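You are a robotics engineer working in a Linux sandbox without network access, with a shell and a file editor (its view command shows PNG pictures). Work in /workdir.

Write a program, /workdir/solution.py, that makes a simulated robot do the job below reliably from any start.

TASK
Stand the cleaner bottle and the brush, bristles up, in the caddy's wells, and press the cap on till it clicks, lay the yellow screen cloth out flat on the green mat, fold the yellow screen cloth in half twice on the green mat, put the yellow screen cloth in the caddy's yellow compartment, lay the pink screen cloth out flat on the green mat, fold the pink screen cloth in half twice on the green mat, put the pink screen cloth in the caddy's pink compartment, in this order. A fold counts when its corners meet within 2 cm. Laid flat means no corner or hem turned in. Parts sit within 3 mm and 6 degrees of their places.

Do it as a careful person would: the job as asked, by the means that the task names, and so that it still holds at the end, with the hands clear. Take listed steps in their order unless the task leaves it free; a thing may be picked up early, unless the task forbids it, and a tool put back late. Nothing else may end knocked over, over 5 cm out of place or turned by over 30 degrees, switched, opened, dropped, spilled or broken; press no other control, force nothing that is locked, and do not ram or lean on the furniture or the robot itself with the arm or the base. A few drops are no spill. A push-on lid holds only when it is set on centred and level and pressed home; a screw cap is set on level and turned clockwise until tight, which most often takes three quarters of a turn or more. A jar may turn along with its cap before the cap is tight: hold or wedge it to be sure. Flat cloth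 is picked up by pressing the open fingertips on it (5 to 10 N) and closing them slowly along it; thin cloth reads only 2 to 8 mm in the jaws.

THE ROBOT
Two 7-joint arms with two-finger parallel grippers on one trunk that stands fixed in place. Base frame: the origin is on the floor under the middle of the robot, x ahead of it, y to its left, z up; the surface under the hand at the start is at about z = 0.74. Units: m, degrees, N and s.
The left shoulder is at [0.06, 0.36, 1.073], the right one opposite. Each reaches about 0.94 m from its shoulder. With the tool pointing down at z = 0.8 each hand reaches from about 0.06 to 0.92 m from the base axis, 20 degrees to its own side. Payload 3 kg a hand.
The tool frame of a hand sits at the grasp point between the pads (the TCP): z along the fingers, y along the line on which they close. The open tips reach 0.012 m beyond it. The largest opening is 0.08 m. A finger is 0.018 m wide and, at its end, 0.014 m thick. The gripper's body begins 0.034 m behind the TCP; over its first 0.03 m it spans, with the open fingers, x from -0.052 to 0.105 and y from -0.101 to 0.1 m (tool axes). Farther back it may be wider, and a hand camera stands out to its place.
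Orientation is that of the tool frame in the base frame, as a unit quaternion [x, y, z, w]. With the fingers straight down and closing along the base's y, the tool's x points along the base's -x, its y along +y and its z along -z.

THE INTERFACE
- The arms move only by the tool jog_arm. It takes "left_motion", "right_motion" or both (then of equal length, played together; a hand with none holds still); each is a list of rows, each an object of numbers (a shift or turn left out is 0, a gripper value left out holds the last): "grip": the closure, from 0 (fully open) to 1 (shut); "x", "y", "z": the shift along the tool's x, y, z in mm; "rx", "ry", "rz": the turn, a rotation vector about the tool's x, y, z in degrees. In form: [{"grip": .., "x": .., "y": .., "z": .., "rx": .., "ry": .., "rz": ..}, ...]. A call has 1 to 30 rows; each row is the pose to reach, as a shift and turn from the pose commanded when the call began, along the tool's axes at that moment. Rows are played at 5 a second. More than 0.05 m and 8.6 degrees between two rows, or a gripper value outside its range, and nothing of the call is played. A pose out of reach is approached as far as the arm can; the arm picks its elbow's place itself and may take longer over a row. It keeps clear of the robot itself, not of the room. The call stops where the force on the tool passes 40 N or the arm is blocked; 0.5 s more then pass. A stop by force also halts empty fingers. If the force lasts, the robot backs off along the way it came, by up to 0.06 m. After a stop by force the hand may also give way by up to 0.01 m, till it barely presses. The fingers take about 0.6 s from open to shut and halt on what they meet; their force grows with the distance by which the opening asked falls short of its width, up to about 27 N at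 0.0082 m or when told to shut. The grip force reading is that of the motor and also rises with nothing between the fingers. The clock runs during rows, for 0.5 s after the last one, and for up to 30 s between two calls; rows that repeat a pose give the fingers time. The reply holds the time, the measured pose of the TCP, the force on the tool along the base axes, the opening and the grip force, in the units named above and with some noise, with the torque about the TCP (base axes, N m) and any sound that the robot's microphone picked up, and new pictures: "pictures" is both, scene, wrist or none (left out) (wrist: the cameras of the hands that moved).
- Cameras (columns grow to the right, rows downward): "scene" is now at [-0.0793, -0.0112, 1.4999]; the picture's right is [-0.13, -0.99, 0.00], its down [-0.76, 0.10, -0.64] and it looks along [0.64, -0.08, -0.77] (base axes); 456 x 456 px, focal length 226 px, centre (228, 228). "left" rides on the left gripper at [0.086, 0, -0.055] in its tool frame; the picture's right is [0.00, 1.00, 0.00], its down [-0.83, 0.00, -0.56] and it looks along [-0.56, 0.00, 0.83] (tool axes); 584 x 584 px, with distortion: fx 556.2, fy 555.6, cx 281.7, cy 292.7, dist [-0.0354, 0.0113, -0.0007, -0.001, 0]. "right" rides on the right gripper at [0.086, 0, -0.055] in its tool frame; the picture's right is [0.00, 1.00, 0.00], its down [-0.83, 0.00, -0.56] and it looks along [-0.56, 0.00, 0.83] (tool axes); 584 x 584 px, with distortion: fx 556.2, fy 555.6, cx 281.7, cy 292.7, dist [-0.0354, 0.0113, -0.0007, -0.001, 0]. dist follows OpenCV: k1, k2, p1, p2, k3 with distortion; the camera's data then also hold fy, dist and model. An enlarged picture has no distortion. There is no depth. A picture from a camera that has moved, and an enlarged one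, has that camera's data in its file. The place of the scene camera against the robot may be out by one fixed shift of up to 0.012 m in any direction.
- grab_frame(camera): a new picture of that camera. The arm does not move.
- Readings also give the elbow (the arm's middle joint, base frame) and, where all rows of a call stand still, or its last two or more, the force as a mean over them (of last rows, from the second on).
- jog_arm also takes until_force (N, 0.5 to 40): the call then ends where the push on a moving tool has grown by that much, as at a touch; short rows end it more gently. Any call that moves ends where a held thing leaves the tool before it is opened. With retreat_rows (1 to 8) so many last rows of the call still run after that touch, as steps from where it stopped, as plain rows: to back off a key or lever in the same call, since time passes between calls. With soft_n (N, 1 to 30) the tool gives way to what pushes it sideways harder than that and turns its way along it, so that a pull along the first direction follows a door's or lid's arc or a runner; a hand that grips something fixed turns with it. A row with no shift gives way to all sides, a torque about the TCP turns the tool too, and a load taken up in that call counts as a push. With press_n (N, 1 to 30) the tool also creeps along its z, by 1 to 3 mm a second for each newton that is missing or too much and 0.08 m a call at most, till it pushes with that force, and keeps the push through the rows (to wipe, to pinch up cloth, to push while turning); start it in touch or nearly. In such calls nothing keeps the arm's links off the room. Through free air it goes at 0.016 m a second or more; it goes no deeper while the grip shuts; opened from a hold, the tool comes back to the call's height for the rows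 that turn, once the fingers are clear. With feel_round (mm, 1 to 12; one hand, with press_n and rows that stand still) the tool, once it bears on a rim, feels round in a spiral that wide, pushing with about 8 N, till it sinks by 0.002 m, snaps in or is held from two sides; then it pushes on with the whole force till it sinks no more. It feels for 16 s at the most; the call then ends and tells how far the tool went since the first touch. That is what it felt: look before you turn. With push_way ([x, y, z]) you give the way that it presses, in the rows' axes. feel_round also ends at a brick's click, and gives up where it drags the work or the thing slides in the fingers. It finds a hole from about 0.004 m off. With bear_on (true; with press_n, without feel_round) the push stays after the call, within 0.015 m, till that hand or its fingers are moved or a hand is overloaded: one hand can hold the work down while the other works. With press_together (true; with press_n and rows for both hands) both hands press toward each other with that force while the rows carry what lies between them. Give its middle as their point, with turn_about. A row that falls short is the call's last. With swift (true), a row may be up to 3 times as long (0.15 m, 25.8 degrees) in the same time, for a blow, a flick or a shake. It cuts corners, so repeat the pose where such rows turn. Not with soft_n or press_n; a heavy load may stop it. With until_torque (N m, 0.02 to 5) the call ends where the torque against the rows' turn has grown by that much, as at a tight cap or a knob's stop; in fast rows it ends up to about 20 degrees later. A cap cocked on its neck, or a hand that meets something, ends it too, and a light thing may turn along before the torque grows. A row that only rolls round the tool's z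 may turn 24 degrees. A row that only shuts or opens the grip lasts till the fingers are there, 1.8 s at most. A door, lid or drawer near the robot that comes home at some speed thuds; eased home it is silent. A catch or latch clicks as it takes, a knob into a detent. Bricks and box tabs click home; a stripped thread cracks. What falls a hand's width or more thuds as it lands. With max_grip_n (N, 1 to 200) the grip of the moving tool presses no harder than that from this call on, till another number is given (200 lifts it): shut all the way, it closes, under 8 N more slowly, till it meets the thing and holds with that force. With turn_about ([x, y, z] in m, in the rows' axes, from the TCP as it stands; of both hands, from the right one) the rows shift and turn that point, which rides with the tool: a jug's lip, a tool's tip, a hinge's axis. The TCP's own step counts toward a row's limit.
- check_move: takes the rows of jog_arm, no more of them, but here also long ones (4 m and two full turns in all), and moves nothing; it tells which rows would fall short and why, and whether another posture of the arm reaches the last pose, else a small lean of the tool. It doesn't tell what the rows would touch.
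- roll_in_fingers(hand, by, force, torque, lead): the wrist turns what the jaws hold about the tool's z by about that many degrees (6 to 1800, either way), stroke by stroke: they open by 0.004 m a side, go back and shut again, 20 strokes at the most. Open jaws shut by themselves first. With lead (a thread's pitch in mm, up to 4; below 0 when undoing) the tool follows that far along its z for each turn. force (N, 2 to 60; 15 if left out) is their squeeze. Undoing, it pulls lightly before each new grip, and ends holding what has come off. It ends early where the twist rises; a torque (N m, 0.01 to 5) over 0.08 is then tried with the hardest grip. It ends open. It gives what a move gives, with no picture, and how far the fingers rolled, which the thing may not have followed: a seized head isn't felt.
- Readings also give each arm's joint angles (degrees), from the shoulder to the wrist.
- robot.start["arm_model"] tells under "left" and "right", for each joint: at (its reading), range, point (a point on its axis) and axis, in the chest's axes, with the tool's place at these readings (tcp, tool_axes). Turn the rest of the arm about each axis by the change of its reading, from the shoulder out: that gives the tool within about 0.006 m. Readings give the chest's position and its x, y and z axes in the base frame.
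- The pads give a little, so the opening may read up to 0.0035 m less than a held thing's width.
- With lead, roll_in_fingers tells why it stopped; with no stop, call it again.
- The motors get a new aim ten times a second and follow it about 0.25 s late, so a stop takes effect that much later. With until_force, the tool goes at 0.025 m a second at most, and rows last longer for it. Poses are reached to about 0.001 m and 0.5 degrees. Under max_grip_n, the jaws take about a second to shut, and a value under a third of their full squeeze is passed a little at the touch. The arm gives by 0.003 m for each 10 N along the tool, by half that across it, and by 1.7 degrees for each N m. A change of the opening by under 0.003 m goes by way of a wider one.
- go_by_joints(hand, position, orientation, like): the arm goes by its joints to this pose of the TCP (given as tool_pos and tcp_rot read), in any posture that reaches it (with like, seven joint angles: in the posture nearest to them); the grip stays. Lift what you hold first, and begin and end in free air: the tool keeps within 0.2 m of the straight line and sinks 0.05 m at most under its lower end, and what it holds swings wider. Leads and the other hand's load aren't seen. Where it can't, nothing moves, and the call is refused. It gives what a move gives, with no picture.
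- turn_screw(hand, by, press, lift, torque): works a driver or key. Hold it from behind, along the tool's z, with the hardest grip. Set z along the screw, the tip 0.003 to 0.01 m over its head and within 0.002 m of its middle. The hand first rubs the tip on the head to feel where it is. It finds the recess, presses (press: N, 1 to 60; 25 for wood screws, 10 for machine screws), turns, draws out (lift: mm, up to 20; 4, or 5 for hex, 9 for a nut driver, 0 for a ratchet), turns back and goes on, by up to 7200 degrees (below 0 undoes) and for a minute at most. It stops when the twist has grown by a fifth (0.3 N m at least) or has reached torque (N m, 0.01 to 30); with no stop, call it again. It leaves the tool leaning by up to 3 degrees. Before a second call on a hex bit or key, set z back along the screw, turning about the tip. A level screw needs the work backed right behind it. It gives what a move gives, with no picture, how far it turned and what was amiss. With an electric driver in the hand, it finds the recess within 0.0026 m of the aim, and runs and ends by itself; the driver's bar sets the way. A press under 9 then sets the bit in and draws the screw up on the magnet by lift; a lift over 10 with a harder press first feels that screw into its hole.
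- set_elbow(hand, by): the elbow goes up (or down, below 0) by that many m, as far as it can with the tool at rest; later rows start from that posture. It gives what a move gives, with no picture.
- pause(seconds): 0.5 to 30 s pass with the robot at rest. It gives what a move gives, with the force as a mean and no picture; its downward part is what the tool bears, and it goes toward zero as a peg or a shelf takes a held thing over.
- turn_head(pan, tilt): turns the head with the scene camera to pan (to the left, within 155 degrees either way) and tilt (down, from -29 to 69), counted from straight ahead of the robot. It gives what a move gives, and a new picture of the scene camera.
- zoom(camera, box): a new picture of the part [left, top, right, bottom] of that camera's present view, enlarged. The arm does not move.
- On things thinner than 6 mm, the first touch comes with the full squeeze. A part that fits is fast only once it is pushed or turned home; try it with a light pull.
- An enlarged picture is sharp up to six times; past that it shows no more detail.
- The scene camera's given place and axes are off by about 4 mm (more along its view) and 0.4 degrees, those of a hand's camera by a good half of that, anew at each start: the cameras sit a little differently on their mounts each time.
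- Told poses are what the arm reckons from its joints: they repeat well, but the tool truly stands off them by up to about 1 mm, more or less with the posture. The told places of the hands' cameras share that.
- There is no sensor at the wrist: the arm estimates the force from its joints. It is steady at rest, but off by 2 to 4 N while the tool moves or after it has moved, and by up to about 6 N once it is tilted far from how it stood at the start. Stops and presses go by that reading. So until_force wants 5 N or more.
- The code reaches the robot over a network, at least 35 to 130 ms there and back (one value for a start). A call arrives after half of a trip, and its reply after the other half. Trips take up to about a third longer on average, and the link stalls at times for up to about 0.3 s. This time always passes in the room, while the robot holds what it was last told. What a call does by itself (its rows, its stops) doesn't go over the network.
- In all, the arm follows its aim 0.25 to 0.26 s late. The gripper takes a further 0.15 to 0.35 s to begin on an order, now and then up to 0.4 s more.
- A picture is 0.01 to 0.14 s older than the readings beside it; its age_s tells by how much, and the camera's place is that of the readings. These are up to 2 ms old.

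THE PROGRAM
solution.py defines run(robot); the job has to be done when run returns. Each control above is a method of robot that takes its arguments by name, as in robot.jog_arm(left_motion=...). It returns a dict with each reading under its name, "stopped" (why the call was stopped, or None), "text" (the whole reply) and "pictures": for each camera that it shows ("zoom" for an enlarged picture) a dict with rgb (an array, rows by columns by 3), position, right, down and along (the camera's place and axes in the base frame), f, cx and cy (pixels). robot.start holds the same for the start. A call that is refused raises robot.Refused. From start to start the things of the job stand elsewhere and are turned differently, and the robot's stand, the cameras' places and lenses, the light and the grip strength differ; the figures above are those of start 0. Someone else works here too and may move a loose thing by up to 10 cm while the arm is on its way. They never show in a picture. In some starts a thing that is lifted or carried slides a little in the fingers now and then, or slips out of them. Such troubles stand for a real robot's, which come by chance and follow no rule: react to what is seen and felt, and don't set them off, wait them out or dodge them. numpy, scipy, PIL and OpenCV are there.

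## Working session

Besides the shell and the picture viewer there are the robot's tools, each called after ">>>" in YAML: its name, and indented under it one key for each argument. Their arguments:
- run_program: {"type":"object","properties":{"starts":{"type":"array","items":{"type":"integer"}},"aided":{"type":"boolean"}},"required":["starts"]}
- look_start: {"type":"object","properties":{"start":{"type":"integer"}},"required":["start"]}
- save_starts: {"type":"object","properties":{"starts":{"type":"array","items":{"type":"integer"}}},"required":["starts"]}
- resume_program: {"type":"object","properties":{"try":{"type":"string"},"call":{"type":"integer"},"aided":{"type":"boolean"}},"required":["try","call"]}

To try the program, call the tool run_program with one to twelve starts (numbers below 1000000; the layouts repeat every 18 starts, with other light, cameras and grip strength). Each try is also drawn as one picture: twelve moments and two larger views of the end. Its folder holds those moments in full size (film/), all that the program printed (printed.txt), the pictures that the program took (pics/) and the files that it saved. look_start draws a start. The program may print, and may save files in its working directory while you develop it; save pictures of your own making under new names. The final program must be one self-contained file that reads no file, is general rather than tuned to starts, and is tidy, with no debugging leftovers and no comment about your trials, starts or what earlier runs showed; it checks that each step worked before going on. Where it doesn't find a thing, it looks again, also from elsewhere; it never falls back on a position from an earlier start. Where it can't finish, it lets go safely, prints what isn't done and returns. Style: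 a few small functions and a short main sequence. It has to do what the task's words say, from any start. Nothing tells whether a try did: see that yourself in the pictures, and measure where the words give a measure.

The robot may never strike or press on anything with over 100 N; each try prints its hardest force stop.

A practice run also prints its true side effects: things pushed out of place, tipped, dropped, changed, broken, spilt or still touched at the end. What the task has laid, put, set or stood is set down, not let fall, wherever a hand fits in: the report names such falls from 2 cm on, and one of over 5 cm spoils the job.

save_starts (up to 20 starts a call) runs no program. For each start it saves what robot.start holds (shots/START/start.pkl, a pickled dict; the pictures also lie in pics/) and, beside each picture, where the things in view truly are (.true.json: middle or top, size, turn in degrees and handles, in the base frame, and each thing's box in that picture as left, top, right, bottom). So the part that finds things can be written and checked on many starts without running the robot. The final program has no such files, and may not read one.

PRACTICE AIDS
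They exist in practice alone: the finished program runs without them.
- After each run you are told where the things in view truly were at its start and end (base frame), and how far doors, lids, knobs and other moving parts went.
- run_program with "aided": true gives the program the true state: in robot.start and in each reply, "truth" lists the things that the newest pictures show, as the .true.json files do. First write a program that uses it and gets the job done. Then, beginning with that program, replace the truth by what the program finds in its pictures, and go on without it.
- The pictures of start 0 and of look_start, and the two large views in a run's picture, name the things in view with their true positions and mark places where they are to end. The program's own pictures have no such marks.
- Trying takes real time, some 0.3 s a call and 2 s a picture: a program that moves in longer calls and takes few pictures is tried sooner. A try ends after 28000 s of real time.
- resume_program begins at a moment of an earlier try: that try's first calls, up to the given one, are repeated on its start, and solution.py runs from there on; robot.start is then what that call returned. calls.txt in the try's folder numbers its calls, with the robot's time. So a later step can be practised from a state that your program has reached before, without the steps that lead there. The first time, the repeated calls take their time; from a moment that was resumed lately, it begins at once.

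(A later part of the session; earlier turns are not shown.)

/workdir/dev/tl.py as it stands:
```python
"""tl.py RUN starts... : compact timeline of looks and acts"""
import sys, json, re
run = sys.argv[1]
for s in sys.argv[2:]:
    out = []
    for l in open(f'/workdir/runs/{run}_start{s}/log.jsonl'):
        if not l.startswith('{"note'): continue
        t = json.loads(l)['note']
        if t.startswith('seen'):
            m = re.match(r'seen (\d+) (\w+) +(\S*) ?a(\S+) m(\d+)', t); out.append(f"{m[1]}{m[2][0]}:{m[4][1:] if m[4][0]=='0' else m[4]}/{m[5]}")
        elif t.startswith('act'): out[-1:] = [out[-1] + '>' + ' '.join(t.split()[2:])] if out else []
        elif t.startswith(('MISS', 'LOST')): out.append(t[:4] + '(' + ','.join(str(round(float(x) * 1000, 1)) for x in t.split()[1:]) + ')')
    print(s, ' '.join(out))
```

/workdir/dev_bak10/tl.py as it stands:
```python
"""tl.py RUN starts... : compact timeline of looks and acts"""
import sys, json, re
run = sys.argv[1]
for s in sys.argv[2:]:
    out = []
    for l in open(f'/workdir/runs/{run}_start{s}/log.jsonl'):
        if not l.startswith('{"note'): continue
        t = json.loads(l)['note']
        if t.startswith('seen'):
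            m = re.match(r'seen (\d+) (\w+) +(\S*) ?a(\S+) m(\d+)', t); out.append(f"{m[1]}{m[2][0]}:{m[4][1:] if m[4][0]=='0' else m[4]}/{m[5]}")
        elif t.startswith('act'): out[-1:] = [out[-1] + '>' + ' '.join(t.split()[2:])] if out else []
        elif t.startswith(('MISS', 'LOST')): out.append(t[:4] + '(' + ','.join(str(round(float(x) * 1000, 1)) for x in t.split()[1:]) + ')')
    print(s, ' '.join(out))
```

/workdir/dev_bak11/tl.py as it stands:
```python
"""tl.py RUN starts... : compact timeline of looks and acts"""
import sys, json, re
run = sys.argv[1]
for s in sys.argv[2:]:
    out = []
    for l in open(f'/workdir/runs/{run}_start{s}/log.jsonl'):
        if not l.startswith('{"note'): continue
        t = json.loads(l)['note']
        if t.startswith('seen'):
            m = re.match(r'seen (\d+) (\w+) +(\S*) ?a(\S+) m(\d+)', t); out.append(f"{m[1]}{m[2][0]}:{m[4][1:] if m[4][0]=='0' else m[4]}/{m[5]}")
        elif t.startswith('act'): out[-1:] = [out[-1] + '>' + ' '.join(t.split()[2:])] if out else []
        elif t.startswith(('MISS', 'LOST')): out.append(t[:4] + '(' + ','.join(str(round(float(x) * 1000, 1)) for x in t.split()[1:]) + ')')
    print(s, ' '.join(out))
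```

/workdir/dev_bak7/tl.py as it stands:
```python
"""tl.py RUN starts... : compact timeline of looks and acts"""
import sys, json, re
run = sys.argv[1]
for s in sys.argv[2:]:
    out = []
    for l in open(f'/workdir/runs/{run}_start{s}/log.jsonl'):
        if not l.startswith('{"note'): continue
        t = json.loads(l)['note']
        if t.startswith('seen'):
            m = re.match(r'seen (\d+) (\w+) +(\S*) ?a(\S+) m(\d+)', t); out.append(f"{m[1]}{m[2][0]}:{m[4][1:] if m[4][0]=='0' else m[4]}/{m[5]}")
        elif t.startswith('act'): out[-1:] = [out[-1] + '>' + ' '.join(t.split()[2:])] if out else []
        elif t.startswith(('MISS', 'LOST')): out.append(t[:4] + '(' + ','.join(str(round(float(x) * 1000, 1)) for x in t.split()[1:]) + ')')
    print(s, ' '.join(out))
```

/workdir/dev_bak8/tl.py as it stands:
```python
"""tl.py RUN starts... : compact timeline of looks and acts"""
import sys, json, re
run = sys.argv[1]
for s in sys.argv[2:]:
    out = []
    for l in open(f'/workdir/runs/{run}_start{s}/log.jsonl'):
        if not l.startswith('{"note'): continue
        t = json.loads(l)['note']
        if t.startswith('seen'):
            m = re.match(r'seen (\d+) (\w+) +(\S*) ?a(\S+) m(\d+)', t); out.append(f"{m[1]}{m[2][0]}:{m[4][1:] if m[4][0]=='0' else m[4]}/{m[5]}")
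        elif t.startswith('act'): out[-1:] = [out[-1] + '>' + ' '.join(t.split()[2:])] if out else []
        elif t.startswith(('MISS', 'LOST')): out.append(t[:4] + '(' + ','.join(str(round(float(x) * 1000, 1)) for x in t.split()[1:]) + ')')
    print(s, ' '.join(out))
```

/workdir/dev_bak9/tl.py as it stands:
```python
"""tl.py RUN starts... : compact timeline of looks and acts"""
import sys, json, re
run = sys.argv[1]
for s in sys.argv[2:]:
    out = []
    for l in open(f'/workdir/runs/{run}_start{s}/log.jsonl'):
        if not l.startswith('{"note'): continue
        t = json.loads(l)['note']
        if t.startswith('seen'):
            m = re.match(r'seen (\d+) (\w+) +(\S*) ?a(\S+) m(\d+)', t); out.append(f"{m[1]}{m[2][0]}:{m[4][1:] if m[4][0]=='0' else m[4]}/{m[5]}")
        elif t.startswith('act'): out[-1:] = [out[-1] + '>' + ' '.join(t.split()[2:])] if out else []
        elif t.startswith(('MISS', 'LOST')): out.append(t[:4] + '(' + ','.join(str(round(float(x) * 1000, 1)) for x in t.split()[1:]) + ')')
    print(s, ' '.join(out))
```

>>> run_program:
  starts: [108,109,110,113,115,118,120,121,122,123,124,125]
  aided: true

```text
start 108: the program ran to its end; ended at 1263 s after 473 calls; force stops 8, the hardest at 40 N; side effects: none; picture: runs/085_start108/film.png
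truly, at the start (base frame, m): cleaning caddy middle [0.689, -0.432, 0.758], turned -89.0 degrees; screen cleaner bottle middle [0.639, -0.433, 0.803], turned -89.0 degrees; dusting brush middle [0.738, -0.372, 0.791], turned -89.0 degrees; bottle cap middle [0.543, -0.369, 0.76], turned 91.0 degrees; yellow screen cloth middle [0.539, 0.208, 0.758], its own corners [[0.478, 0.139, 0.741], [0.527, 0.214, 0.741], [0.584, 0.308, 0.741], [0.621, 0.235, 0.753]], 21% lying open; green mat top [0.657, -0.225, 0.74], turned -90.0 degrees; caddy's yellow compartment top [0.591, -0.407, 0.744], turned -89.0 degrees; pink screen cloth middle [0.832, 0.233, 0.762], its own corners [[0.754, 0.172, 0.772], [0.758, 0.3, 0.741], [0.788, 0.345, 0.754], [0.906, 0.177, 0.754]], 26% lying open; orange t-shirt middle [0.621, -0.696, 0.793], its own corners (two of the hem, then the upper outer ends) [[0.741, -0.676, 0.795], [0.738, -0.741, 0.79], [0.65, -0.767, 0.791], [0.655, -0.625, 0.793]], the middle of its top edge [0.746, -0.697, 0.789], 28% lying open; folded orange t-shirt middle [0.63, -0.703, 0.771], turned -89.0 degrees; folded orange t-shirt middle [0.639, -0.698, 0.75], turned -91.0 degrees
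truly, at the end (base frame, m): cleaning caddy middle [0.689, -0.433, 0.758], turned -89.0 degrees; screen cleaner bottle middle [0.61, -0.531, 0.803], turned -89.0 degrees; dusting brush middle [0.719, -0.53, 0.791], turned -29.0 degrees; bottle cap middle [0.61, -0.531, 0.853], turned 30.0 degrees; yellow screen cloth middle [0.587, -0.406, 0.749], its own corners [[0.519, -0.336, 0.746], [0.524, -0.342, 0.749], [0.533, -0.326, 0.745], [0.519, -0.34, 0.745]], 27% lying open; green mat top [0.657, -0.225, 0.74], turned -90.0 degrees; caddy's yellow compartment top [0.591, -0.407, 0.744], turned -89.0 degrees; pink screen cloth middle [0.525, -0.088, 0.752], its own corners [[0.455, -0.124, 0.746], [0.585, -0.092, 0.741], [0.572, 0.099, 0.741], [0.535, -0.057, 0.741]], 38% lying open; caddy's pink compartment top [0.785, -0.404, 0.744], turned -89.0 degrees; orange t-shirt middle [0.621, -0.696, 0.793], its own corners (two of the hem, then the upper outer ends) [[0.741, -0.676, 0.795], [0.738, -0.741, 0.79], [0.65, -0.767, 0.791], [0.655, -0.625, 0.793]], the middle of its top edge [0.746, -0.697, 0.789], 28% lying open; folded orange t-shirt middle [0.63, -0.703, 0.771], turned -89.0 degrees; folded orange t-shirt middle [0.639, -0.698, 0.75], turned -91.0 degrees
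Stopped: time cap. Not done: folding the pink cloth and putting it away

start 109: the program ran to its end; ended at 967 s after 380 calls; force stops 1, the hardest at 40 N; side effects: none; picture: runs/085_start109/film.png
truly, at the start (base frame, m): cleaning caddy middle [0.597, -0.235, 0.758], turned -82.0 degrees; screen cleaner bottle middle [0.547, -0.242, 0.803], turned -82.0 degrees; dusting brush middle [0.638, -0.168, 0.791], turned -82.0 degrees; bottle cap middle [0.444, -0.191, 0.76], turned 98.0 degrees; yellow screen cloth middle [0.438, 0.358, 0.758], its own corners [[0.378, 0.289, 0.741], [0.427, 0.364, 0.741], [0.484, 0.458, 0.741], [0.521, 0.385, 0.753]], 21% lying open; green mat top [0.557, -0.075, 0.74], turned -90.0 degrees; caddy's yellow compartment top [0.497, -0.222, 0.744], turned -82.0 degrees; pink screen cloth middle [0.72, 0.359, 0.76], its own corners [[0.653, 0.307, 0.777], [0.654, 0.413, 0.741], [0.693, 0.491, 0.765], [0.781, 0.287, 0.759]], 30% lying open; caddy's pink compartment top [0.689, -0.194, 0.744], turned -82.0 degrees; orange t-shirt middle [0.521, -0.546, 0.793], its own corners (two of the hem, then the upper outer ends) [[0.641, -0.526, 0.795], [0.637, -0.591, 0.79], [0.55, -0.617, 0.791], [0.555, -0.475, 0.793]], the middle of its top edge [0.646, -0.547, 0.789], 28% lying open; folded orange t-shirt middle [0.53, -0.553, 0.771], turned -89.0 degrees; folded orange t-shirt middle [0.539, -0.548, 0.75], turned -91.0 degrees
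truly, at the end (base frame, m): cleaning caddy middle [0.597, -0.235, 0.758], turned -82.0 degrees; screen cleaner bottle middle [0.532, -0.343, 0.803], turned -80.0 degrees; dusting brush middle [0.64, -0.327, 0.791], turned -22.0 degrees; bottle cap middle [0.532, -0.343, 0.853], turned 148.0 degrees; yellow screen cloth middle [0.496, -0.221, 0.748], its own corners [[0.418, -0.157, 0.751], [0.43, -0.172, 0.762], [0.427, -0.154, 0.745], [0.42, -0.161, 0.745]], 27% lying open; green mat top [0.557, -0.075, 0.74], turned -90.0 degrees; caddy's yellow compartment top [0.497, -0.222, 0.744], turned -82.0 degrees; pink screen cloth middle [0.69, -0.192, 0.749], its own corners [[0.756, -0.266, 0.745], [0.764, -0.254, 0.745], [0.765, -0.256, 0.747], [0.764, -0.249, 0.751]], 27% lying open; caddy's pink compartment top [0.689, -0.194, 0.744], turned -82.0 degrees

start 110: the program ran to its end; ended at 895 s after 366 calls; force stops 6, the hardest at 40 N; side effects: none; picture: runs/085_start110/film.png
truly, at the start (base frame, m): cleaning caddy middle [0.675, -0.333, 0.758], turned -80.0 degrees; screen cleaner bottle middle [0.626, -0.342, 0.803], turned -80.0 degrees; dusting brush middle [0.714, -0.265, 0.791], turned -80.0 degrees; bottle cap middle [0.521, -0.295, 0.76], turned 100.0 degrees; yellow screen cloth middle [0.538, 0.258, 0.758], its own corners [[0.478, 0.189, 0.741], [0.527, 0.264, 0.741], [0.584, 0.358, 0.741], [0.621, 0.285, 0.753]], 21% lying open; green mat top [0.657, -0.175, 0.74], turned -90.0 degrees; caddy's yellow compartment top [0.575, -0.324, 0.744], turned -80.0 degrees; pink screen cloth middle [0.824, 0.206, 0.759], its own corners [[0.733, 0.167, 0.765], [0.771, 0.276, 0.741], [0.799, 0.341, 0.743], [0.884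, 0.15, 0.741]], 35% lying open; caddy's pink compartment top [0.766, -0.29, 0.744], turned -80.0 degrees; orange t-shirt middle [0.621, -0.646, 0.793], its own corners (two of the hem, then the upper outer ends) [[0.741, -0.626, 0.795], [0.737, -0.691, 0.79], [0.65, -0.717, 0.791], [0.655, -0.575, 0.793]], the middle of its top edge [0.746, -0.647, 0.789], 28% lying open
truly, at the end (base frame, m): cleaning caddy middle [0.675, -0.333, 0.758], turned -80.0 degrees; screen cleaner bottle middle [0.614, -0.443, 0.803], turned -79.0 degrees; dusting brush middle [0.722, -0.424, 0.791], turned -10.0 degrees; bottle cap middle [0.614, -0.443, 0.853], turned 150.0 degrees; yellow screen cloth middle [0.573, -0.324, 0.748], its own corners [[0.502, -0.264, 0.745], [0.494, -0.27, 0.75], [0.492, -0.263, 0.748], [0.495, -0.263, 0.746]], 27% lying open; green mat top [0.657, -0.175, 0.74], turned -90.0 degrees; caddy's yellow compartment top [0.575, -0.324, 0.744], turned -80.0 degrees; pink screen cloth middle [0.766, -0.28, 0.748], its own corners [[0.846, -0.339, 0.746], [0.839, -0.334, 0.745], [0.843, -0.344, 0.749], [0.847, -0.338, 0.748]], 27% lying open; caddy's pink compartment top [0.766, -0.29, 0.744], turned -80.0 degrees; orange t-shirt middle [0.621, -0.646, 0.793], its own corners (two of the hem, then the upper outer ends) [[0.741, -0.626, 0.795], [0.737, -0.691, 0.79], [0.65, -0.717, 0.791], [0.655, -0.575, 0.793]], the middle of its top edge [0.746, -0.647, 0.789], 28% lying open

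start 113: the program ran to its end; ended at 656 s after 258 calls; force stops 0; side effects: none; picture: runs/085_start113/film.png
truly, at the start (base frame, m): cleaning caddy middle [0.726, -0.244, 0.758], turned -95.0 degrees; screen cleaner bottle middle [0.676, -0.24, 0.803], turned -95.0 degrees; dusting brush middle [0.781, -0.188, 0.791], turned -95.0 degrees; bottle cap middle [0.587, -0.168, 0.76], turned 85.0 degrees; yellow screen cloth middle [0.589, 0.358, 0.758], its own corners [[0.529, 0.288, 0.741], [0.577, 0.364, 0.741], [0.634, 0.458, 0.741], [0.671, 0.385, 0.753]], 21% lying open; green mat top [0.707, -0.075, 0.74], turned -90.0 degrees; caddy's yellow compartment top [0.631, -0.209, 0.744], turned -95.0 degrees; pink screen cloth middle [0.825, 0.354, 0.761], its own corners [[0.734, 0.305, 0.741], [0.77, 0.413, 0.742], [0.782, 0.453, 0.769], [0.899, 0.278, 0.767]], 27% lying open; caddy's pink compartment top [0.825, -0.225, 0.744], turned -95.0 degrees; orange t-shirt middle [0.67, -0.547, 0.793], its own corners (two of the hem, then the upper outer ends) [[0.791, -0.526, 0.795], [0.787, -0.591, 0.79], [0.7, -0.618, 0.791], [0.705, -0.475, 0.793]], the middle of its top edge [0.796, -0.547, 0.789], 28% lying open
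truly, at the end (base frame, m): cleaning caddy middle [0.726, -0.244, 0.758], turned -95.0 degrees; screen cleaner bottle middle [0.639, -0.335, 0.803], turned -100.0 degrees; dusting brush middle [0.747, -0.344, 0.791], turned -44.0 degrees; bottle cap middle [0.639, -0.335, 0.853], turned 145.0 degrees; yellow screen cloth middle [0.634, -0.208, 0.749], its own corners [[0.583, -0.126, 0.749], [0.575, -0.142, 0.745], [0.576, -0.131, 0.746], [0.572, -0.13, 0.748]], 27% lying open; green mat top [0.707, -0.075, 0.74], turned -90.0 degrees; caddy's yellow compartment top [0.631, -0.209, 0.744], turned -95.0 degrees; pink screen cloth middle [0.829, -0.221, 0.751], its own corners [[0.892, -0.293, 0.747], [0.89, -0.291, 0.749], [0.883, -0.299, 0.745], [0.893, -0.294, 0.745]], 27% lying open; caddy's pink compartment top [0.825, -0.225, 0.744], turned -95.0 degrees; orange t-shirt middle [0.67, -0.547, 0.793], its own corners (two of the hem, then the upper outer ends) [[0.791, -0.526, 0.795], [0.787, -0.591, 0.79], [0.7, -0.618, 0.791], [0.705, -0.475, 0.793]], the middle of its top edge [0.796, -0.547, 0.789], 28% lying open

start 115: the program ran to its end; ended at 267 s after 135 calls; force stops 1, the hardest at 40 N; side effects: none; picture: runs/085_start115/film.png
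truly, at the start (base frame, m): cleaning caddy middle [0.521, -0.233, 0.758], turned -89.0 degrees; screen cleaner bottle middle [0.471, -0.234, 0.803], turned -89.0 degrees; dusting brush middle [0.57, -0.172, 0.791], turned -89.0 degrees; bottle cap middle [0.375, -0.17, 0.76], turned 91.0 degrees; yellow screen cloth middle [0.388, 0.358, 0.758], its own corners [[0.328, 0.289, 0.741], [0.377, 0.364, 0.741], [0.434, 0.458, 0.741], [0.471, 0.385, 0.753]], 21% lying open; green mat top [0.507, -0.075, 0.74], turned -90.0 degrees; caddy's yellow compartment top [0.424, -0.207, 0.744], turned -89.0 degrees; pink screen cloth middle [0.702, 0.387, 0.757], its own corners [[0.633, 0.277, 0.742], [0.615, 0.44, 0.741], [0.643, 0.466, 0.742], [0.766, 0.389, 0.741]], 38% lying open; caddy's pink compartment top [0.618, -0.204, 0.744], turned -89.0 degrees
truly, at the end (base frame, m): cleaning caddy middle [0.5, -0.234, 0.758], turned -87.0 degrees; screen cleaner bottle middle [0.427, -0.336, 0.803], turned -87.0 degrees; dusting brush middle [0.536, -0.33, 0.791], turned -26.0 degrees; bottle cap middle [0.427, -0.336, 0.853], turned 32.0 degrees; yellow screen cloth middle [0.544, -0.271, 0.779], its own corners [[0.516, -0.358, 0.823], [0.554, -0.394, 0.781], [0.448, -0.257, 0.768], [0.441, -0.246, 0.745]], 29% lying open; green mat top [0.507, -0.075, 0.74], turned -90.0 degrees; caddy's yellow compartment top [0.402, -0.213, 0.744], turned -87.0 degrees; pink screen cloth middle [0.62, 0.449, 0.758], its own corners [[0.655, 0.398, 0.763], [0.554, 0.493, 0.741], [0.589, 0.42, 0.743], [0.617, 0.406, 0.757]], 18% lying open; caddy's pink compartment top [0.596, -0.202, 0.744], turned -87.0 degrees; orange t-shirt middle [0.471, -0.547, 0.793], its own corners (two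 of the hem, then the upper outer ends) [[0.591, -0.526, 0.795], [0.587, -0.591, 0.79], [0.5, -0.617, 0.791], [0.505, -0.475, 0.793]], the middle of its top edge [0.596, -0.547, 0.789], 28% lying open; folded orange t-shirt middle [0.48, -0.553, 0.771], turned -89.0 degrees; folded orange t-shirt middle [0.489, -0.548, 0.75], turned -91.0 degrees
Stopped: the yellow cloth is not to be found. Not done: folding the yellow cloth and putting it away; folding the pink cloth and putting it away

start 118: the program ran to its end; ended at 614 s after 254 calls; force stops 0; side effects: none; picture: runs/085_start118/film.png
truly, at the start (base frame, m): cleaning caddy middle [0.677, -0.183, 0.758], turned -82.0 degrees; screen cleaner bottle middle [0.628, -0.19, 0.803], turned -82.0 degrees; dusting brush middle [0.718, -0.117, 0.791], turned -82.0 degrees; bottle cap middle [0.525, -0.139, 0.76], turned 98.0 degrees; yellow screen cloth middle [0.488, 0.408, 0.758], its own corners [[0.428, 0.339, 0.741], [0.477, 0.414, 0.741], [0.534, 0.508, 0.741], [0.571, 0.435, 0.753]], 21% lying open; green mat top [0.607, -0.025, 0.74], turned -90.0 degrees; caddy's yellow compartment top [0.577, -0.17, 0.744], turned -82.0 degrees; pink screen cloth middle [0.768, 0.425, 0.757], its own corners [[0.678, 0.368, 0.749], [0.713, 0.499, 0.741], [0.738, 0.548, 0.743], [0.868, 0.391, 0.741]], 37% lying open; caddy's pink compartment top [0.77, -0.143, 0.744], turned -82.0 degrees; orange t-shirt middle [0.571, -0.496, 0.793], its own corners (two of the hem, then the upper outer ends) [[0.691, -0.476, 0.795], [0.687, -0.541, 0.79], [0.6, -0.567, 0.791], [0.605, -0.425, 0.793]], the middle of its top edge [0.696, -0.497, 0.789], 28% lying open
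truly, at the end (base frame, m): cleaning caddy middle [0.677, -0.184, 0.758], turned -82.0 degrees; screen cleaner bottle middle [0.612, -0.292, 0.803], turned -82.0 degrees; dusting brush middle [0.721, -0.276, 0.791], turned -22.0 degrees; bottle cap middle [0.612, -0.292, 0.853], turned 148.0 degrees; yellow screen cloth middle [0.577, -0.172, 0.748], its own corners [[0.504, -0.108, 0.749], [0.504, -0.115, 0.745], [0.502, -0.108, 0.747], [0.499, -0.116, 0.749]], 27% lying open; green mat top [0.607, -0.025, 0.74], turned -90.0 degrees; caddy's yellow compartment top [0.578, -0.17, 0.744], turned -82.0 degrees; pink screen cloth middle [0.541, -0.197, 0.771], its own corners [[0.574, -0.157, 0.749], [0.546, -0.26, 0.756], [0.5, -0.225, 0.745], [0.47, -0.112, 0.754]], 26% lying open; caddy's pink compartment top [0.77, -0.143, 0.744], turned -82.0 degrees; orange t-shirt middle [0.571, -0.496, 0.793], its own corners (two of the hem, then the upper outer ends) [[0.691, -0.476, 0.795], [0.687, -0.541, 0.79], [0.6, -0.567, 0.791], [0.605, -0.425, 0.793]], the middle of its top edge [0.696, -0.497, 0.789], 28% lying open; folded orange t-shirt middle [0.58, -0.503, 0.771], turned -89.0 degrees; folded orange t-shirt middle [0.589, -0.498, 0.75], turned -91.0 degrees
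Stopped: the pink cloth is not to be found. Not done: folding the pink cloth and putting it away

start 120: the program ran to its end; ended at 878 s after 337 calls; force stops 0; side effects: none; picture: runs/085_start120/film.png
truly, at the start (base frame, m): cleaning caddy middle [0.635, -0.235, 0.758], turned -90.0 degrees; screen cleaner bottle middle [0.585, -0.235, 0.803], turned -90.0 degrees; dusting brush middle [0.685, -0.175, 0.791], turned -90.0 degrees; bottle cap middle [0.49, -0.17, 0.76], turned 90.0 degrees; yellow screen cloth middle [0.539, 0.408, 0.758], its own corners [[0.479, 0.338, 0.741], [0.527, 0.414, 0.741], [0.584, 0.508, 0.741], [0.621, 0.435, 0.753]], 21% lying open; green mat top [0.657, -0.025, 0.74], turned -90.0 degrees; caddy's yellow compartment top [0.538, -0.208, 0.744], turned -90.0 degrees; pink screen cloth middle [0.775, 0.404, 0.761], its own corners [[0.684, 0.355, 0.741], [0.72, 0.463, 0.742], [0.732, 0.503, 0.769], [0.849, 0.328, 0.767]], 27% lying open; caddy's pink compartment top [0.732, -0.208, 0.744], turned -90.0 degrees; orange t-shirt middle [0.62, -0.497, 0.793], its own corners (two of the hem, then the upper outer ends) [[0.741, -0.476, 0.795], [0.737, -0.541, 0.79], [0.65, -0.568, 0.791], [0.655, -0.425, 0.793]], the middle of its top edge [0.746, -0.497, 0.789], 28% lying open; folded orange t-shirt middle [0.63, -0.503, 0.771], turned -89.0 degrees; folded orange t-shirt middle [0.638, -0.498, 0.75], turned -91.0 degrees
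truly, at the end (base frame, m): cleaning caddy middle [0.635, -0.235, 0.758], turned -90.0 degrees; screen cleaner bottle middle [0.555, -0.333, 0.803], turned -90.0 degrees; dusting brush middle [0.664, -0.333, 0.791], turned -40.0 degrees; bottle cap middle [0.555, -0.333, 0.853], turned 151.0 degrees; yellow screen cloth middle [0.536, -0.208, 0.75], its own corners [[0.467, -0.14, 0.746], [0.467, -0.15, 0.749], [0.475, -0.134, 0.745], [0.466, -0.142, 0.745]], 27% lying open; green mat top [0.657, -0.025, 0.74], turned -90.0 degrees; caddy's yellow compartment top [0.538, -0.208, 0.744], turned -90.0 degrees; pink screen cloth middle [0.735, -0.202, 0.751], its own corners [[0.803, -0.27, 0.748], [0.804, -0.269, 0.749], [0.793, -0.273, 0.746], [0.802, -0.27, 0.745]], 27% lying open; caddy's pink compartment top [0.732, -0.208, 0.744], turned -90.0 degrees; orange t-shirt middle [0.62, -0.497, 0.793], its own corners (two of the hem, then the upper outer ends) [[0.741, -0.476, 0.795], [0.737, -0.541, 0.79], [0.65, -0.568, 0.791], [0.655, -0.425, 0.793]], the middle of its top edge [0.746, -0.497, 0.789], 28% lying open; folded orange t-shirt middle [0.63, -0.503, 0.771], turned -89.0 degrees; folded orange t-shirt middle [0.638, -0.498, 0.75], turned -91.0 degrees

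start 121: the program ran to its end; ended at 1260 s after 472 calls; force stops 8, the hardest at 40 N; side effects: none; picture: runs/085_start121/film.png
truly, at the start (base frame, m): cleaning caddy middle [0.727, -0.235, 0.758], turned -80.0 degrees; screen cleaner bottle middle [0.678, -0.243, 0.803], turned -80.0 degrees; dusting brush middle [0.766, -0.168, 0.791], turned -80.0 degrees; bottle cap middle [0.573, -0.195, 0.76], turned 100.0 degrees; yellow screen cloth middle [0.588, 0.358, 0.758], its own corners [[0.528, 0.289, 0.741], [0.577, 0.364, 0.741], [0.634, 0.458, 0.741], [0.671, 0.385, 0.753]], 21% lying open; green mat top [0.707, -0.075, 0.74], turned -90.0 degrees; caddy's yellow compartment top [0.627, -0.225, 0.744], turned -80.0 degrees; pink screen cloth middle [0.825, 0.354, 0.761], its own corners [[0.734, 0.305, 0.741], [0.769, 0.413, 0.742], [0.782, 0.454, 0.769], [0.898, 0.278, 0.767]], 27% lying open; caddy's pink compartment top [0.818, -0.192, 0.744], turned -80.0 degrees; orange t-shirt middle [0.671, -0.546, 0.793], its own corners (two of the hem, then the upper outer ends) [[0.791, -0.526, 0.795], [0.787, -0.591, 0.79], [0.7, -0.617, 0.791], [0.705, -0.475, 0.793]], the middle of its top edge [0.796, -0.547, 0.789], 28% lying open
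truly, at the end (base frame, m): cleaning caddy middle [0.727, -0.235, 0.758], turned -80.0 degrees; screen cleaner bottle middle [0.665, -0.344, 0.803], turned -78.0 degrees; dusting brush middle [0.773, -0.327, 0.791], turned -11.0 degrees; bottle cap middle [0.665, -0.344, 0.853], turned 150.0 degrees; yellow screen cloth middle [0.642, 0.241, 0.752], its own corners [[0.594, 0.282, 0.758], [0.587, 0.199, 0.741], [0.635, 0.09, 0.761], [0.629, 0.177, 0.769]], 31% lying open; green mat top [0.707, -0.075, 0.74], turned -90.0 degrees; caddy's yellow compartment top [0.627, -0.225, 0.744], turned -80.0 degrees; pink screen cloth middle [0.805, 0.459, 0.766], its own corners [[0.818, 0.384, 0.759], [0.76, 0.468, 0.749], [0.761, 0.51, 0.741], [0.754, 0.401, 0.756]], 13% lying open; caddy's pink compartment top [0.818, -0.192, 0.744], turned -80.0 degrees; orange t-shirt middle [0.671, -0.546, 0.793], its own corners (two of the hem, then the upper outer ends) [[0.791, -0.526, 0.795], [0.787, -0.591, 0.79], [0.7, -0.617, 0.791], [0.705, -0.475, 0.793]], the middle of its top edge [0.796, -0.547, 0.789], 28% lying open; folded orange t-shirt middle [0.68, -0.553, 0.771], turned -89.0 degrees; folded orange t-shirt middle [0.689, -0.548, 0.75], turned -91.0 degrees
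Stopped: time cap. Not done: folding the yellow cloth and putting it away; folding the pink cloth and putting it away

start 122: the program ran to its end; ended at 791 s after 309 calls; force stops 1, the hardest at 40 N; side effects: none; picture: runs/085_start122/film.png
truly, at the start (base frame, m): cleaning caddy middle [0.577, -0.256, 0.758], turned -88.0 degrees; screen cleaner bottle middle [0.527, -0.257, 0.803], turned -88.0 degrees; dusting brush middle [0.625, -0.194, 0.791], turned -88.0 degrees; bottle cap middle [0.43, -0.195, 0.76], turned 92.0 degrees; yellow screen cloth middle [0.438, 0.358, 0.758], its own corners [[0.378, 0.289, 0.741], [0.427, 0.364, 0.741], [0.484, 0.458, 0.741], [0.521, 0.385, 0.753]], 21% lying open; green mat top [0.557, -0.075, 0.74], turned -90.0 degrees; caddy's yellow compartment top [0.479, -0.232, 0.744], turned -88.0 degrees; pink screen cloth middle [0.759, 0.355, 0.758], its own corners [[0.66, 0.337, 0.769], [0.723, 0.44, 0.741], [0.754, 0.485, 0.754], [0.854, 0.242, 0.741]], 36% lying open; caddy's pink compartment top [0.673, -0.225, 0.744], turned -88.0 degrees; orange t-shirt middle [0.521, -0.546, 0.793], its own corners (two of the hem, then the upper outer ends) [[0.641, -0.526, 0.795], [0.637, -0.591, 0.79], [0.55, -0.617, 0.791], [0.555, -0.475, 0.793]], the middle of its top edge [0.646, -0.547, 0.789], 28% lying open; folded orange t-shirt middle [0.53, -0.553, 0.771], turned -89.0 degrees; folded orange t-shirt middle [0.539, -0.548, 0.75], turned -91.0 degrees
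truly, at the end (base frame, m): cleaning caddy middle [0.577, -0.256, 0.758], turned -88.0 degrees; screen cleaner bottle middle [0.5, -0.355, 0.803], turned -88.0 degrees; dusting brush middle [0.61, -0.353, 0.791], turned -28.0 degrees; bottle cap middle [0.5, -0.355, 0.853], turned 32.0 degrees; yellow screen cloth middle [0.471, -0.231, 0.75], its own corners [[0.402, -0.162, 0.746], [0.402, -0.171, 0.749], [0.41, -0.16, 0.745], [0.403, -0.165, 0.745]], 25% lying open; green mat top [0.557, -0.075, 0.74], turned -90.0 degrees; caddy's yellow compartment top [0.479, -0.232, 0.744], turned -88.0 degrees; pink screen cloth middle [0.671, -0.222, 0.748], its own corners [[0.732, -0.298, 0.745], [0.729, -0.286, 0.77], [0.736, -0.299, 0.75], [0.741, -0.287, 0.748]], 26% lying open; caddy's pink compartment top [0.673, -0.226, 0.744], turned -88.0 degrees; orange t-shirt middle [0.521, -0.546, 0.793], its own corners (two of the hem, then the upper outer ends) [[0.641, -0.526, 0.795], [0.637, -0.591, 0.79], [0.55, -0.617, 0.791], [0.555, -0.475, 0.793]], the middle of its top edge [0.646, -0.547, 0.789], 28% lying open; folded orange t-shirt middle [0.53, -0.553, 0.771], turned -89.0 degrees

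start 123: the program ran to its end; ended at 584 s after 235 calls; force stops 0; side effects: none; picture: runs/085_start123/film.png
truly, at the start (base frame, m): cleaning caddy middle [0.693, -0.237, 0.758], turned -76.0 degrees; screen cleaner bottle middle [0.645, -0.249, 0.803], turned -76.0 degrees; dusting brush middle [0.727, -0.167, 0.791], turned -76.0 degrees; bottle cap middle [0.537, -0.21, 0.76], turned 104.0 degrees; yellow screen cloth middle [0.539, 0.358, 0.758], its own corners [[0.479, 0.288, 0.741], [0.527, 0.364, 0.741], [0.584, 0.458, 0.741], [0.621, 0.385, 0.753]], 21% lying open; green mat top [0.657, -0.075, 0.74], turned -90.0 degrees; caddy's yellow compartment top [0.593, -0.235, 0.744], turned -76.0 degrees; pink screen cloth middle [0.813, 0.392, 0.758], its own corners [[0.738, 0.333, 0.775], [0.749, 0.463, 0.741], [0.778, 0.507, 0.743], [0.87, 0.328, 0.765]], 31% lying open; caddy's pink compartment top [0.781, -0.187, 0.744], turned -76.0 degrees; orange t-shirt middle [0.62, -0.547, 0.793], its own corners (two of the hem, then the upper outer ends) [[0.741, -0.526, 0.795], [0.737, -0.591, 0.79], [0.65, -0.618, 0.791], [0.655, -0.475, 0.793]], the middle of its top edge [0.746, -0.547, 0.789], 28% lying open; folded orange t-shirt middle [0.63, -0.553, 0.771], turned -89.0 degrees
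truly, at the end (base frame, m): cleaning caddy middle [0.693, -0.237, 0.758], turned -76.0 degrees; screen cleaner bottle middle [0.64, -0.351, 0.803], turned -76.0 degrees; dusting brush middle [0.747, -0.323, 0.791], turned -9.0 degrees; bottle cap middle [0.64, -0.351, 0.853], turned 34.0 degrees; yellow screen cloth middle [0.589, -0.24, 0.748], its own corners [[0.505, -0.189, 0.749], [0.503, -0.193, 0.747], [0.505, -0.186, 0.746], [0.51, -0.191, 0.745]], 27% lying open; green mat top [0.657, -0.075, 0.74], turned -90.0 degrees; caddy's yellow compartment top [0.593, -0.235, 0.744], turned -76.0 degrees; pink screen cloth middle [0.781, -0.174, 0.748], its own corners [[0.863, -0.225, 0.749], [0.867, -0.221, 0.746], [0.865, -0.225, 0.745], [0.86, -0.229, 0.745]], 27% lying open; caddy's pink compartment top [0.781, -0.187, 0.744], turned -76.0 degrees; orange t-shirt middle [0.62, -0.547, 0.793], its own corners (two of the hem, then the upper outer ends) [[0.741, -0.526, 0.795], [0.737, -0.591, 0.79], [0.65, -0.618, 0.791], [0.655, -0.475, 0.793]], the middle of its top edge [0.746, -0.547, 0.789], 28% lying open

start 124: the program ran to its end; ended at 1271 s after 516 calls; force stops 2, the hardest at 40 N; side effects: none; picture: runs/085_start124/film.png
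truly, at the start (base frame, m): cleaning caddy middle [0.58, -0.187, 0.758], turned -83.0 degrees; screen cleaner bottle middle [0.53, -0.192, 0.803], turned -83.0 degrees; dusting brush middle [0.622, -0.121, 0.791], turned -83.0 degrees; bottle cap middle [0.428, -0.139, 0.76], turned 97.0 degrees; yellow screen cloth middle [0.488, 0.408, 0.758], its own corners [[0.428, 0.339, 0.741], [0.477, 0.414, 0.741], [0.534, 0.508, 0.741], [0.571, 0.435, 0.753]], 21% lying open; green mat top [0.607, -0.025, 0.74], turned -90.0 degrees; caddy's yellow compartment top [0.48, -0.171, 0.744], turned -83.0 degrees; pink screen cloth middle [0.767, 0.415, 0.76], its own corners [[0.702, 0.361, 0.782], [0.691, 0.469, 0.761], [0.714, 0.518, 0.741], [0.83, 0.346, 0.758]], 27% lying open; caddy's pink compartment top [0.673, -0.148, 0.744], turned -83.0 degrees; orange t-shirt middle [0.571, -0.496, 0.793], its own corners (two of the hem, then the upper outer ends) [[0.691, -0.476, 0.795], [0.687, -0.541, 0.79], [0.6, -0.567, 0.791], [0.605, -0.425, 0.793]], the middle of its top edge [0.696, -0.497, 0.789], 28% lying open; folded orange t-shirt middle [0.58, -0.503, 0.771], turned -89.0 degrees; folded orange t-shirt middle [0.589, -0.498, 0.75], turned -91.0 degrees
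truly, at the end (base frame, m): cleaning caddy middle [0.578, -0.186, 0.758], turned -84.0 degrees; screen cleaner bottle middle [0.51, -0.292, 0.803], turned -83.0 degrees; dusting brush middle [0.618, -0.28, 0.791], turned -21.0 degrees; bottle cap middle [0.51, -0.292, 0.853], turned 147.0 degrees; yellow screen cloth middle [0.476, -0.168, 0.748], its own corners [[0.402, -0.104, 0.747], [0.4, -0.11, 0.748], [0.409, -0.096, 0.745], [0.401, -0.105, 0.745]], 27% lying open; green mat top [0.607, -0.025, 0.74], turned -90.0 degrees; caddy's yellow compartment top [0.478, -0.17, 0.744], turned -84.0 degrees; pink screen cloth middle [0.51, 0.297, 0.754], its own corners [[0.511, 0.352, 0.741], [0.483, 0.333, 0.741], [0.503, 0.352, 0.744], [0.505, 0.336, 0.742]], 22% lying open; caddy's pink compartment top [0.671, -0.149, 0.744], turned -84.0 degrees; orange t-shirt middle [0.571, -0.496, 0.793], its own corners (two of the hem, then the upper outer ends) [[0.691, -0.476, 0.795], [0.687, -0.541, 0.79], [0.6, -0.567, 0.791], [0.605, -0.425, 0.793]], the middle of its top edge [0.696, -0.497, 0.789], 28% lying open; folded orange t-shirt middle [0.58, -0.503, 0.771], turned -89.0 degrees; folded orange t-shirt middle [0.589, -0.498, 0.75], turned -91.0 degrees
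Stopped: time cap. Not done: folding the pink cloth and putting it away

start 125: the program ran to its end; ended at 698 s after 270 calls; force stops 3, the hardest at 40 N; side effects: none; picture: runs/085_start125/film.png
truly, at the start (base frame, m): cleaning caddy middle [0.58, -0.352, 0.758], turned -83.0 degrees; screen cleaner bottle middle [0.53, -0.358, 0.803], turned -83.0 degrees; dusting brush middle [0.623, -0.287, 0.791], turned -83.0 degrees; bottle cap middle [0.429, -0.304, 0.76], turned 97.0 degrees; yellow screen cloth middle [0.438, 0.258, 0.758], its own corners [[0.378, 0.189, 0.741], [0.427, 0.264, 0.741], [0.484, 0.358, 0.741], [0.521, 0.285, 0.753]], 21% lying open; green mat top [0.557, -0.175, 0.74], turned -90.0 degrees; caddy's yellow compartment top [0.481, -0.336, 0.744], turned -83.0 degrees; pink screen cloth middle [0.723, 0.239, 0.758], its own corners [[0.637, 0.207, 0.777], [0.686, 0.326, 0.741], [0.74, 0.366, 0.744], [0.777, 0.154, 0.741]], 32% lying open; caddy's pink compartment top [0.673, -0.314, 0.744], turned -83.0 degrees; orange t-shirt middle [0.521, -0.646, 0.793], its own corners (two of the hem, then the upper outer ends) [[0.641, -0.626, 0.795], [0.637, -0.691, 0.79], [0.55, -0.717, 0.791], [0.555, -0.575, 0.793]], the middle of its top edge [0.646, -0.647, 0.789], 28% lying open; folded orange t-shirt middle [0.53, -0.653, 0.771], turned -89.0 degrees
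truly, at the end (base frame, m): cleaning caddy middle [0.58, -0.352, 0.758], turned -83.0 degrees; screen cleaner bottle middle [0.512, -0.458, 0.803], turned -83.0 degrees; dusting brush middle [0.62, -0.445, 0.791], turned -23.0 degrees; bottle cap middle [0.512, -0.458, 0.853], turned 146.0 degrees; yellow screen cloth middle [0.48, -0.338, 0.751], its own corners [[0.402, -0.281, 0.747], [0.399, -0.282, 0.749], [0.401, -0.282, 0.752], [0.407, -0.283, 0.745]], 26% lying open; green mat top [0.557, -0.175, 0.74], turned -90.0 degrees; caddy's yellow compartment top [0.481, -0.336, 0.744], turned -83.0 degrees; pink screen cloth middle [0.671, -0.31, 0.748], its own corners [[0.747, -0.374, 0.747], [0.742, -0.369, 0.745], [0.742, -0.378, 0.749], [0.749, -0.375, 0.748]], 27% lying open; caddy's pink compartment top [0.673, -0.314, 0.744], turned -83.0 degrees; orange t-shirt middle [0.521, -0.646, 0.793], its own corners (two of the hem, then the upper outer ends) [[0.641, -0.626, 0.795], [0.637, -0.691, 0.79], [0.55, -0.717, 0.791], [0.555, -0.575, 0.793]], the middle of its top edge [0.646, -0.647, 0.789], 28% lying open
```

```bash
cd /workdir; python3 dev/tl.py 085 115 118 108 121 124 2>&1 | cut -c1-260 | head -150
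```

```text
115 0p:.36/65>drag 1p:.18/16>aside 2y:.21/34>drag 3y:.19/21>drag 4y:.23/68>x0.1 LOST(0.0,4.6) 5y:.21/22>fetch
118 0p:.35/44>aside 1y:.20/33>drag 2y:.39/31>x0.2 3y:.41/45>h0.5F 4y:.59/56>c1.6N 5y:.97/5>fold1 6y:.50/6>fold2 7y:.26/5>take 8y:.31/21>stowed 9p:.35/46>drag 10p:.30/33>x0.1 11p:.37/29>drag 12p:.30/88>h0.2N 13p:.44/61>h0.3F LOST(0.0,2.4) 14p:.31/30>fetch
108 0p:.26/61>aside 1y:.21/34>drag 2y:.27/66>h0.1N 3y:.49/43>h0.8F 4y:.98/8>fold1 5y:.51/8>fold2 6y:.27/9>take 7y:.30/14>stowed 8p:.26/61>drag 9p:.39/55>x0.1 10p:.51/34>h0.2F MISS(3.6,0.8) 11p:.51/35>h0.2F 12p:.91/26>turn81 13p:.88/18>h0.8F LOST(0.0,2.1) 14p:.
121 0p:.27/40>drag 1p:.12/22>aside 2y:.21/35>drag 3y:.46/58>x0.2 MISS(3.8,0.0) 4y:.49/112>h0.5N 5y:.47/72>h0.7F 6y:.93/16>turn-168 7y:.85/18>h0.8F 8y:.96/17>turn-99 9y:.75/28>h0.3N 10y:.87/16>c1.3F 11y:.81/10>c2.0N 12y:.81/13>c2.4F 13y:.81/5>c2.0N 14y:.85/8>dr
124 0p:.27/48>drag 1p:.19/27>aside 2y:.21/34>drag 3y:.35/71>c0.4N LOST(4.9,0.0) 4y:.31/67>x0.2 MISS(14.2,0.0) 5y:.27/47>h0.4N 6y:.42/25>h0.4N 7y:.51/23>c2.0F 8y:1.01/5>fold1 9y:.51/5>fold2 10y:.27/8>take 11y:.33/5>stowed 12p:.19/26>drag 13p:.35/44>x0.2 14p:.43
```

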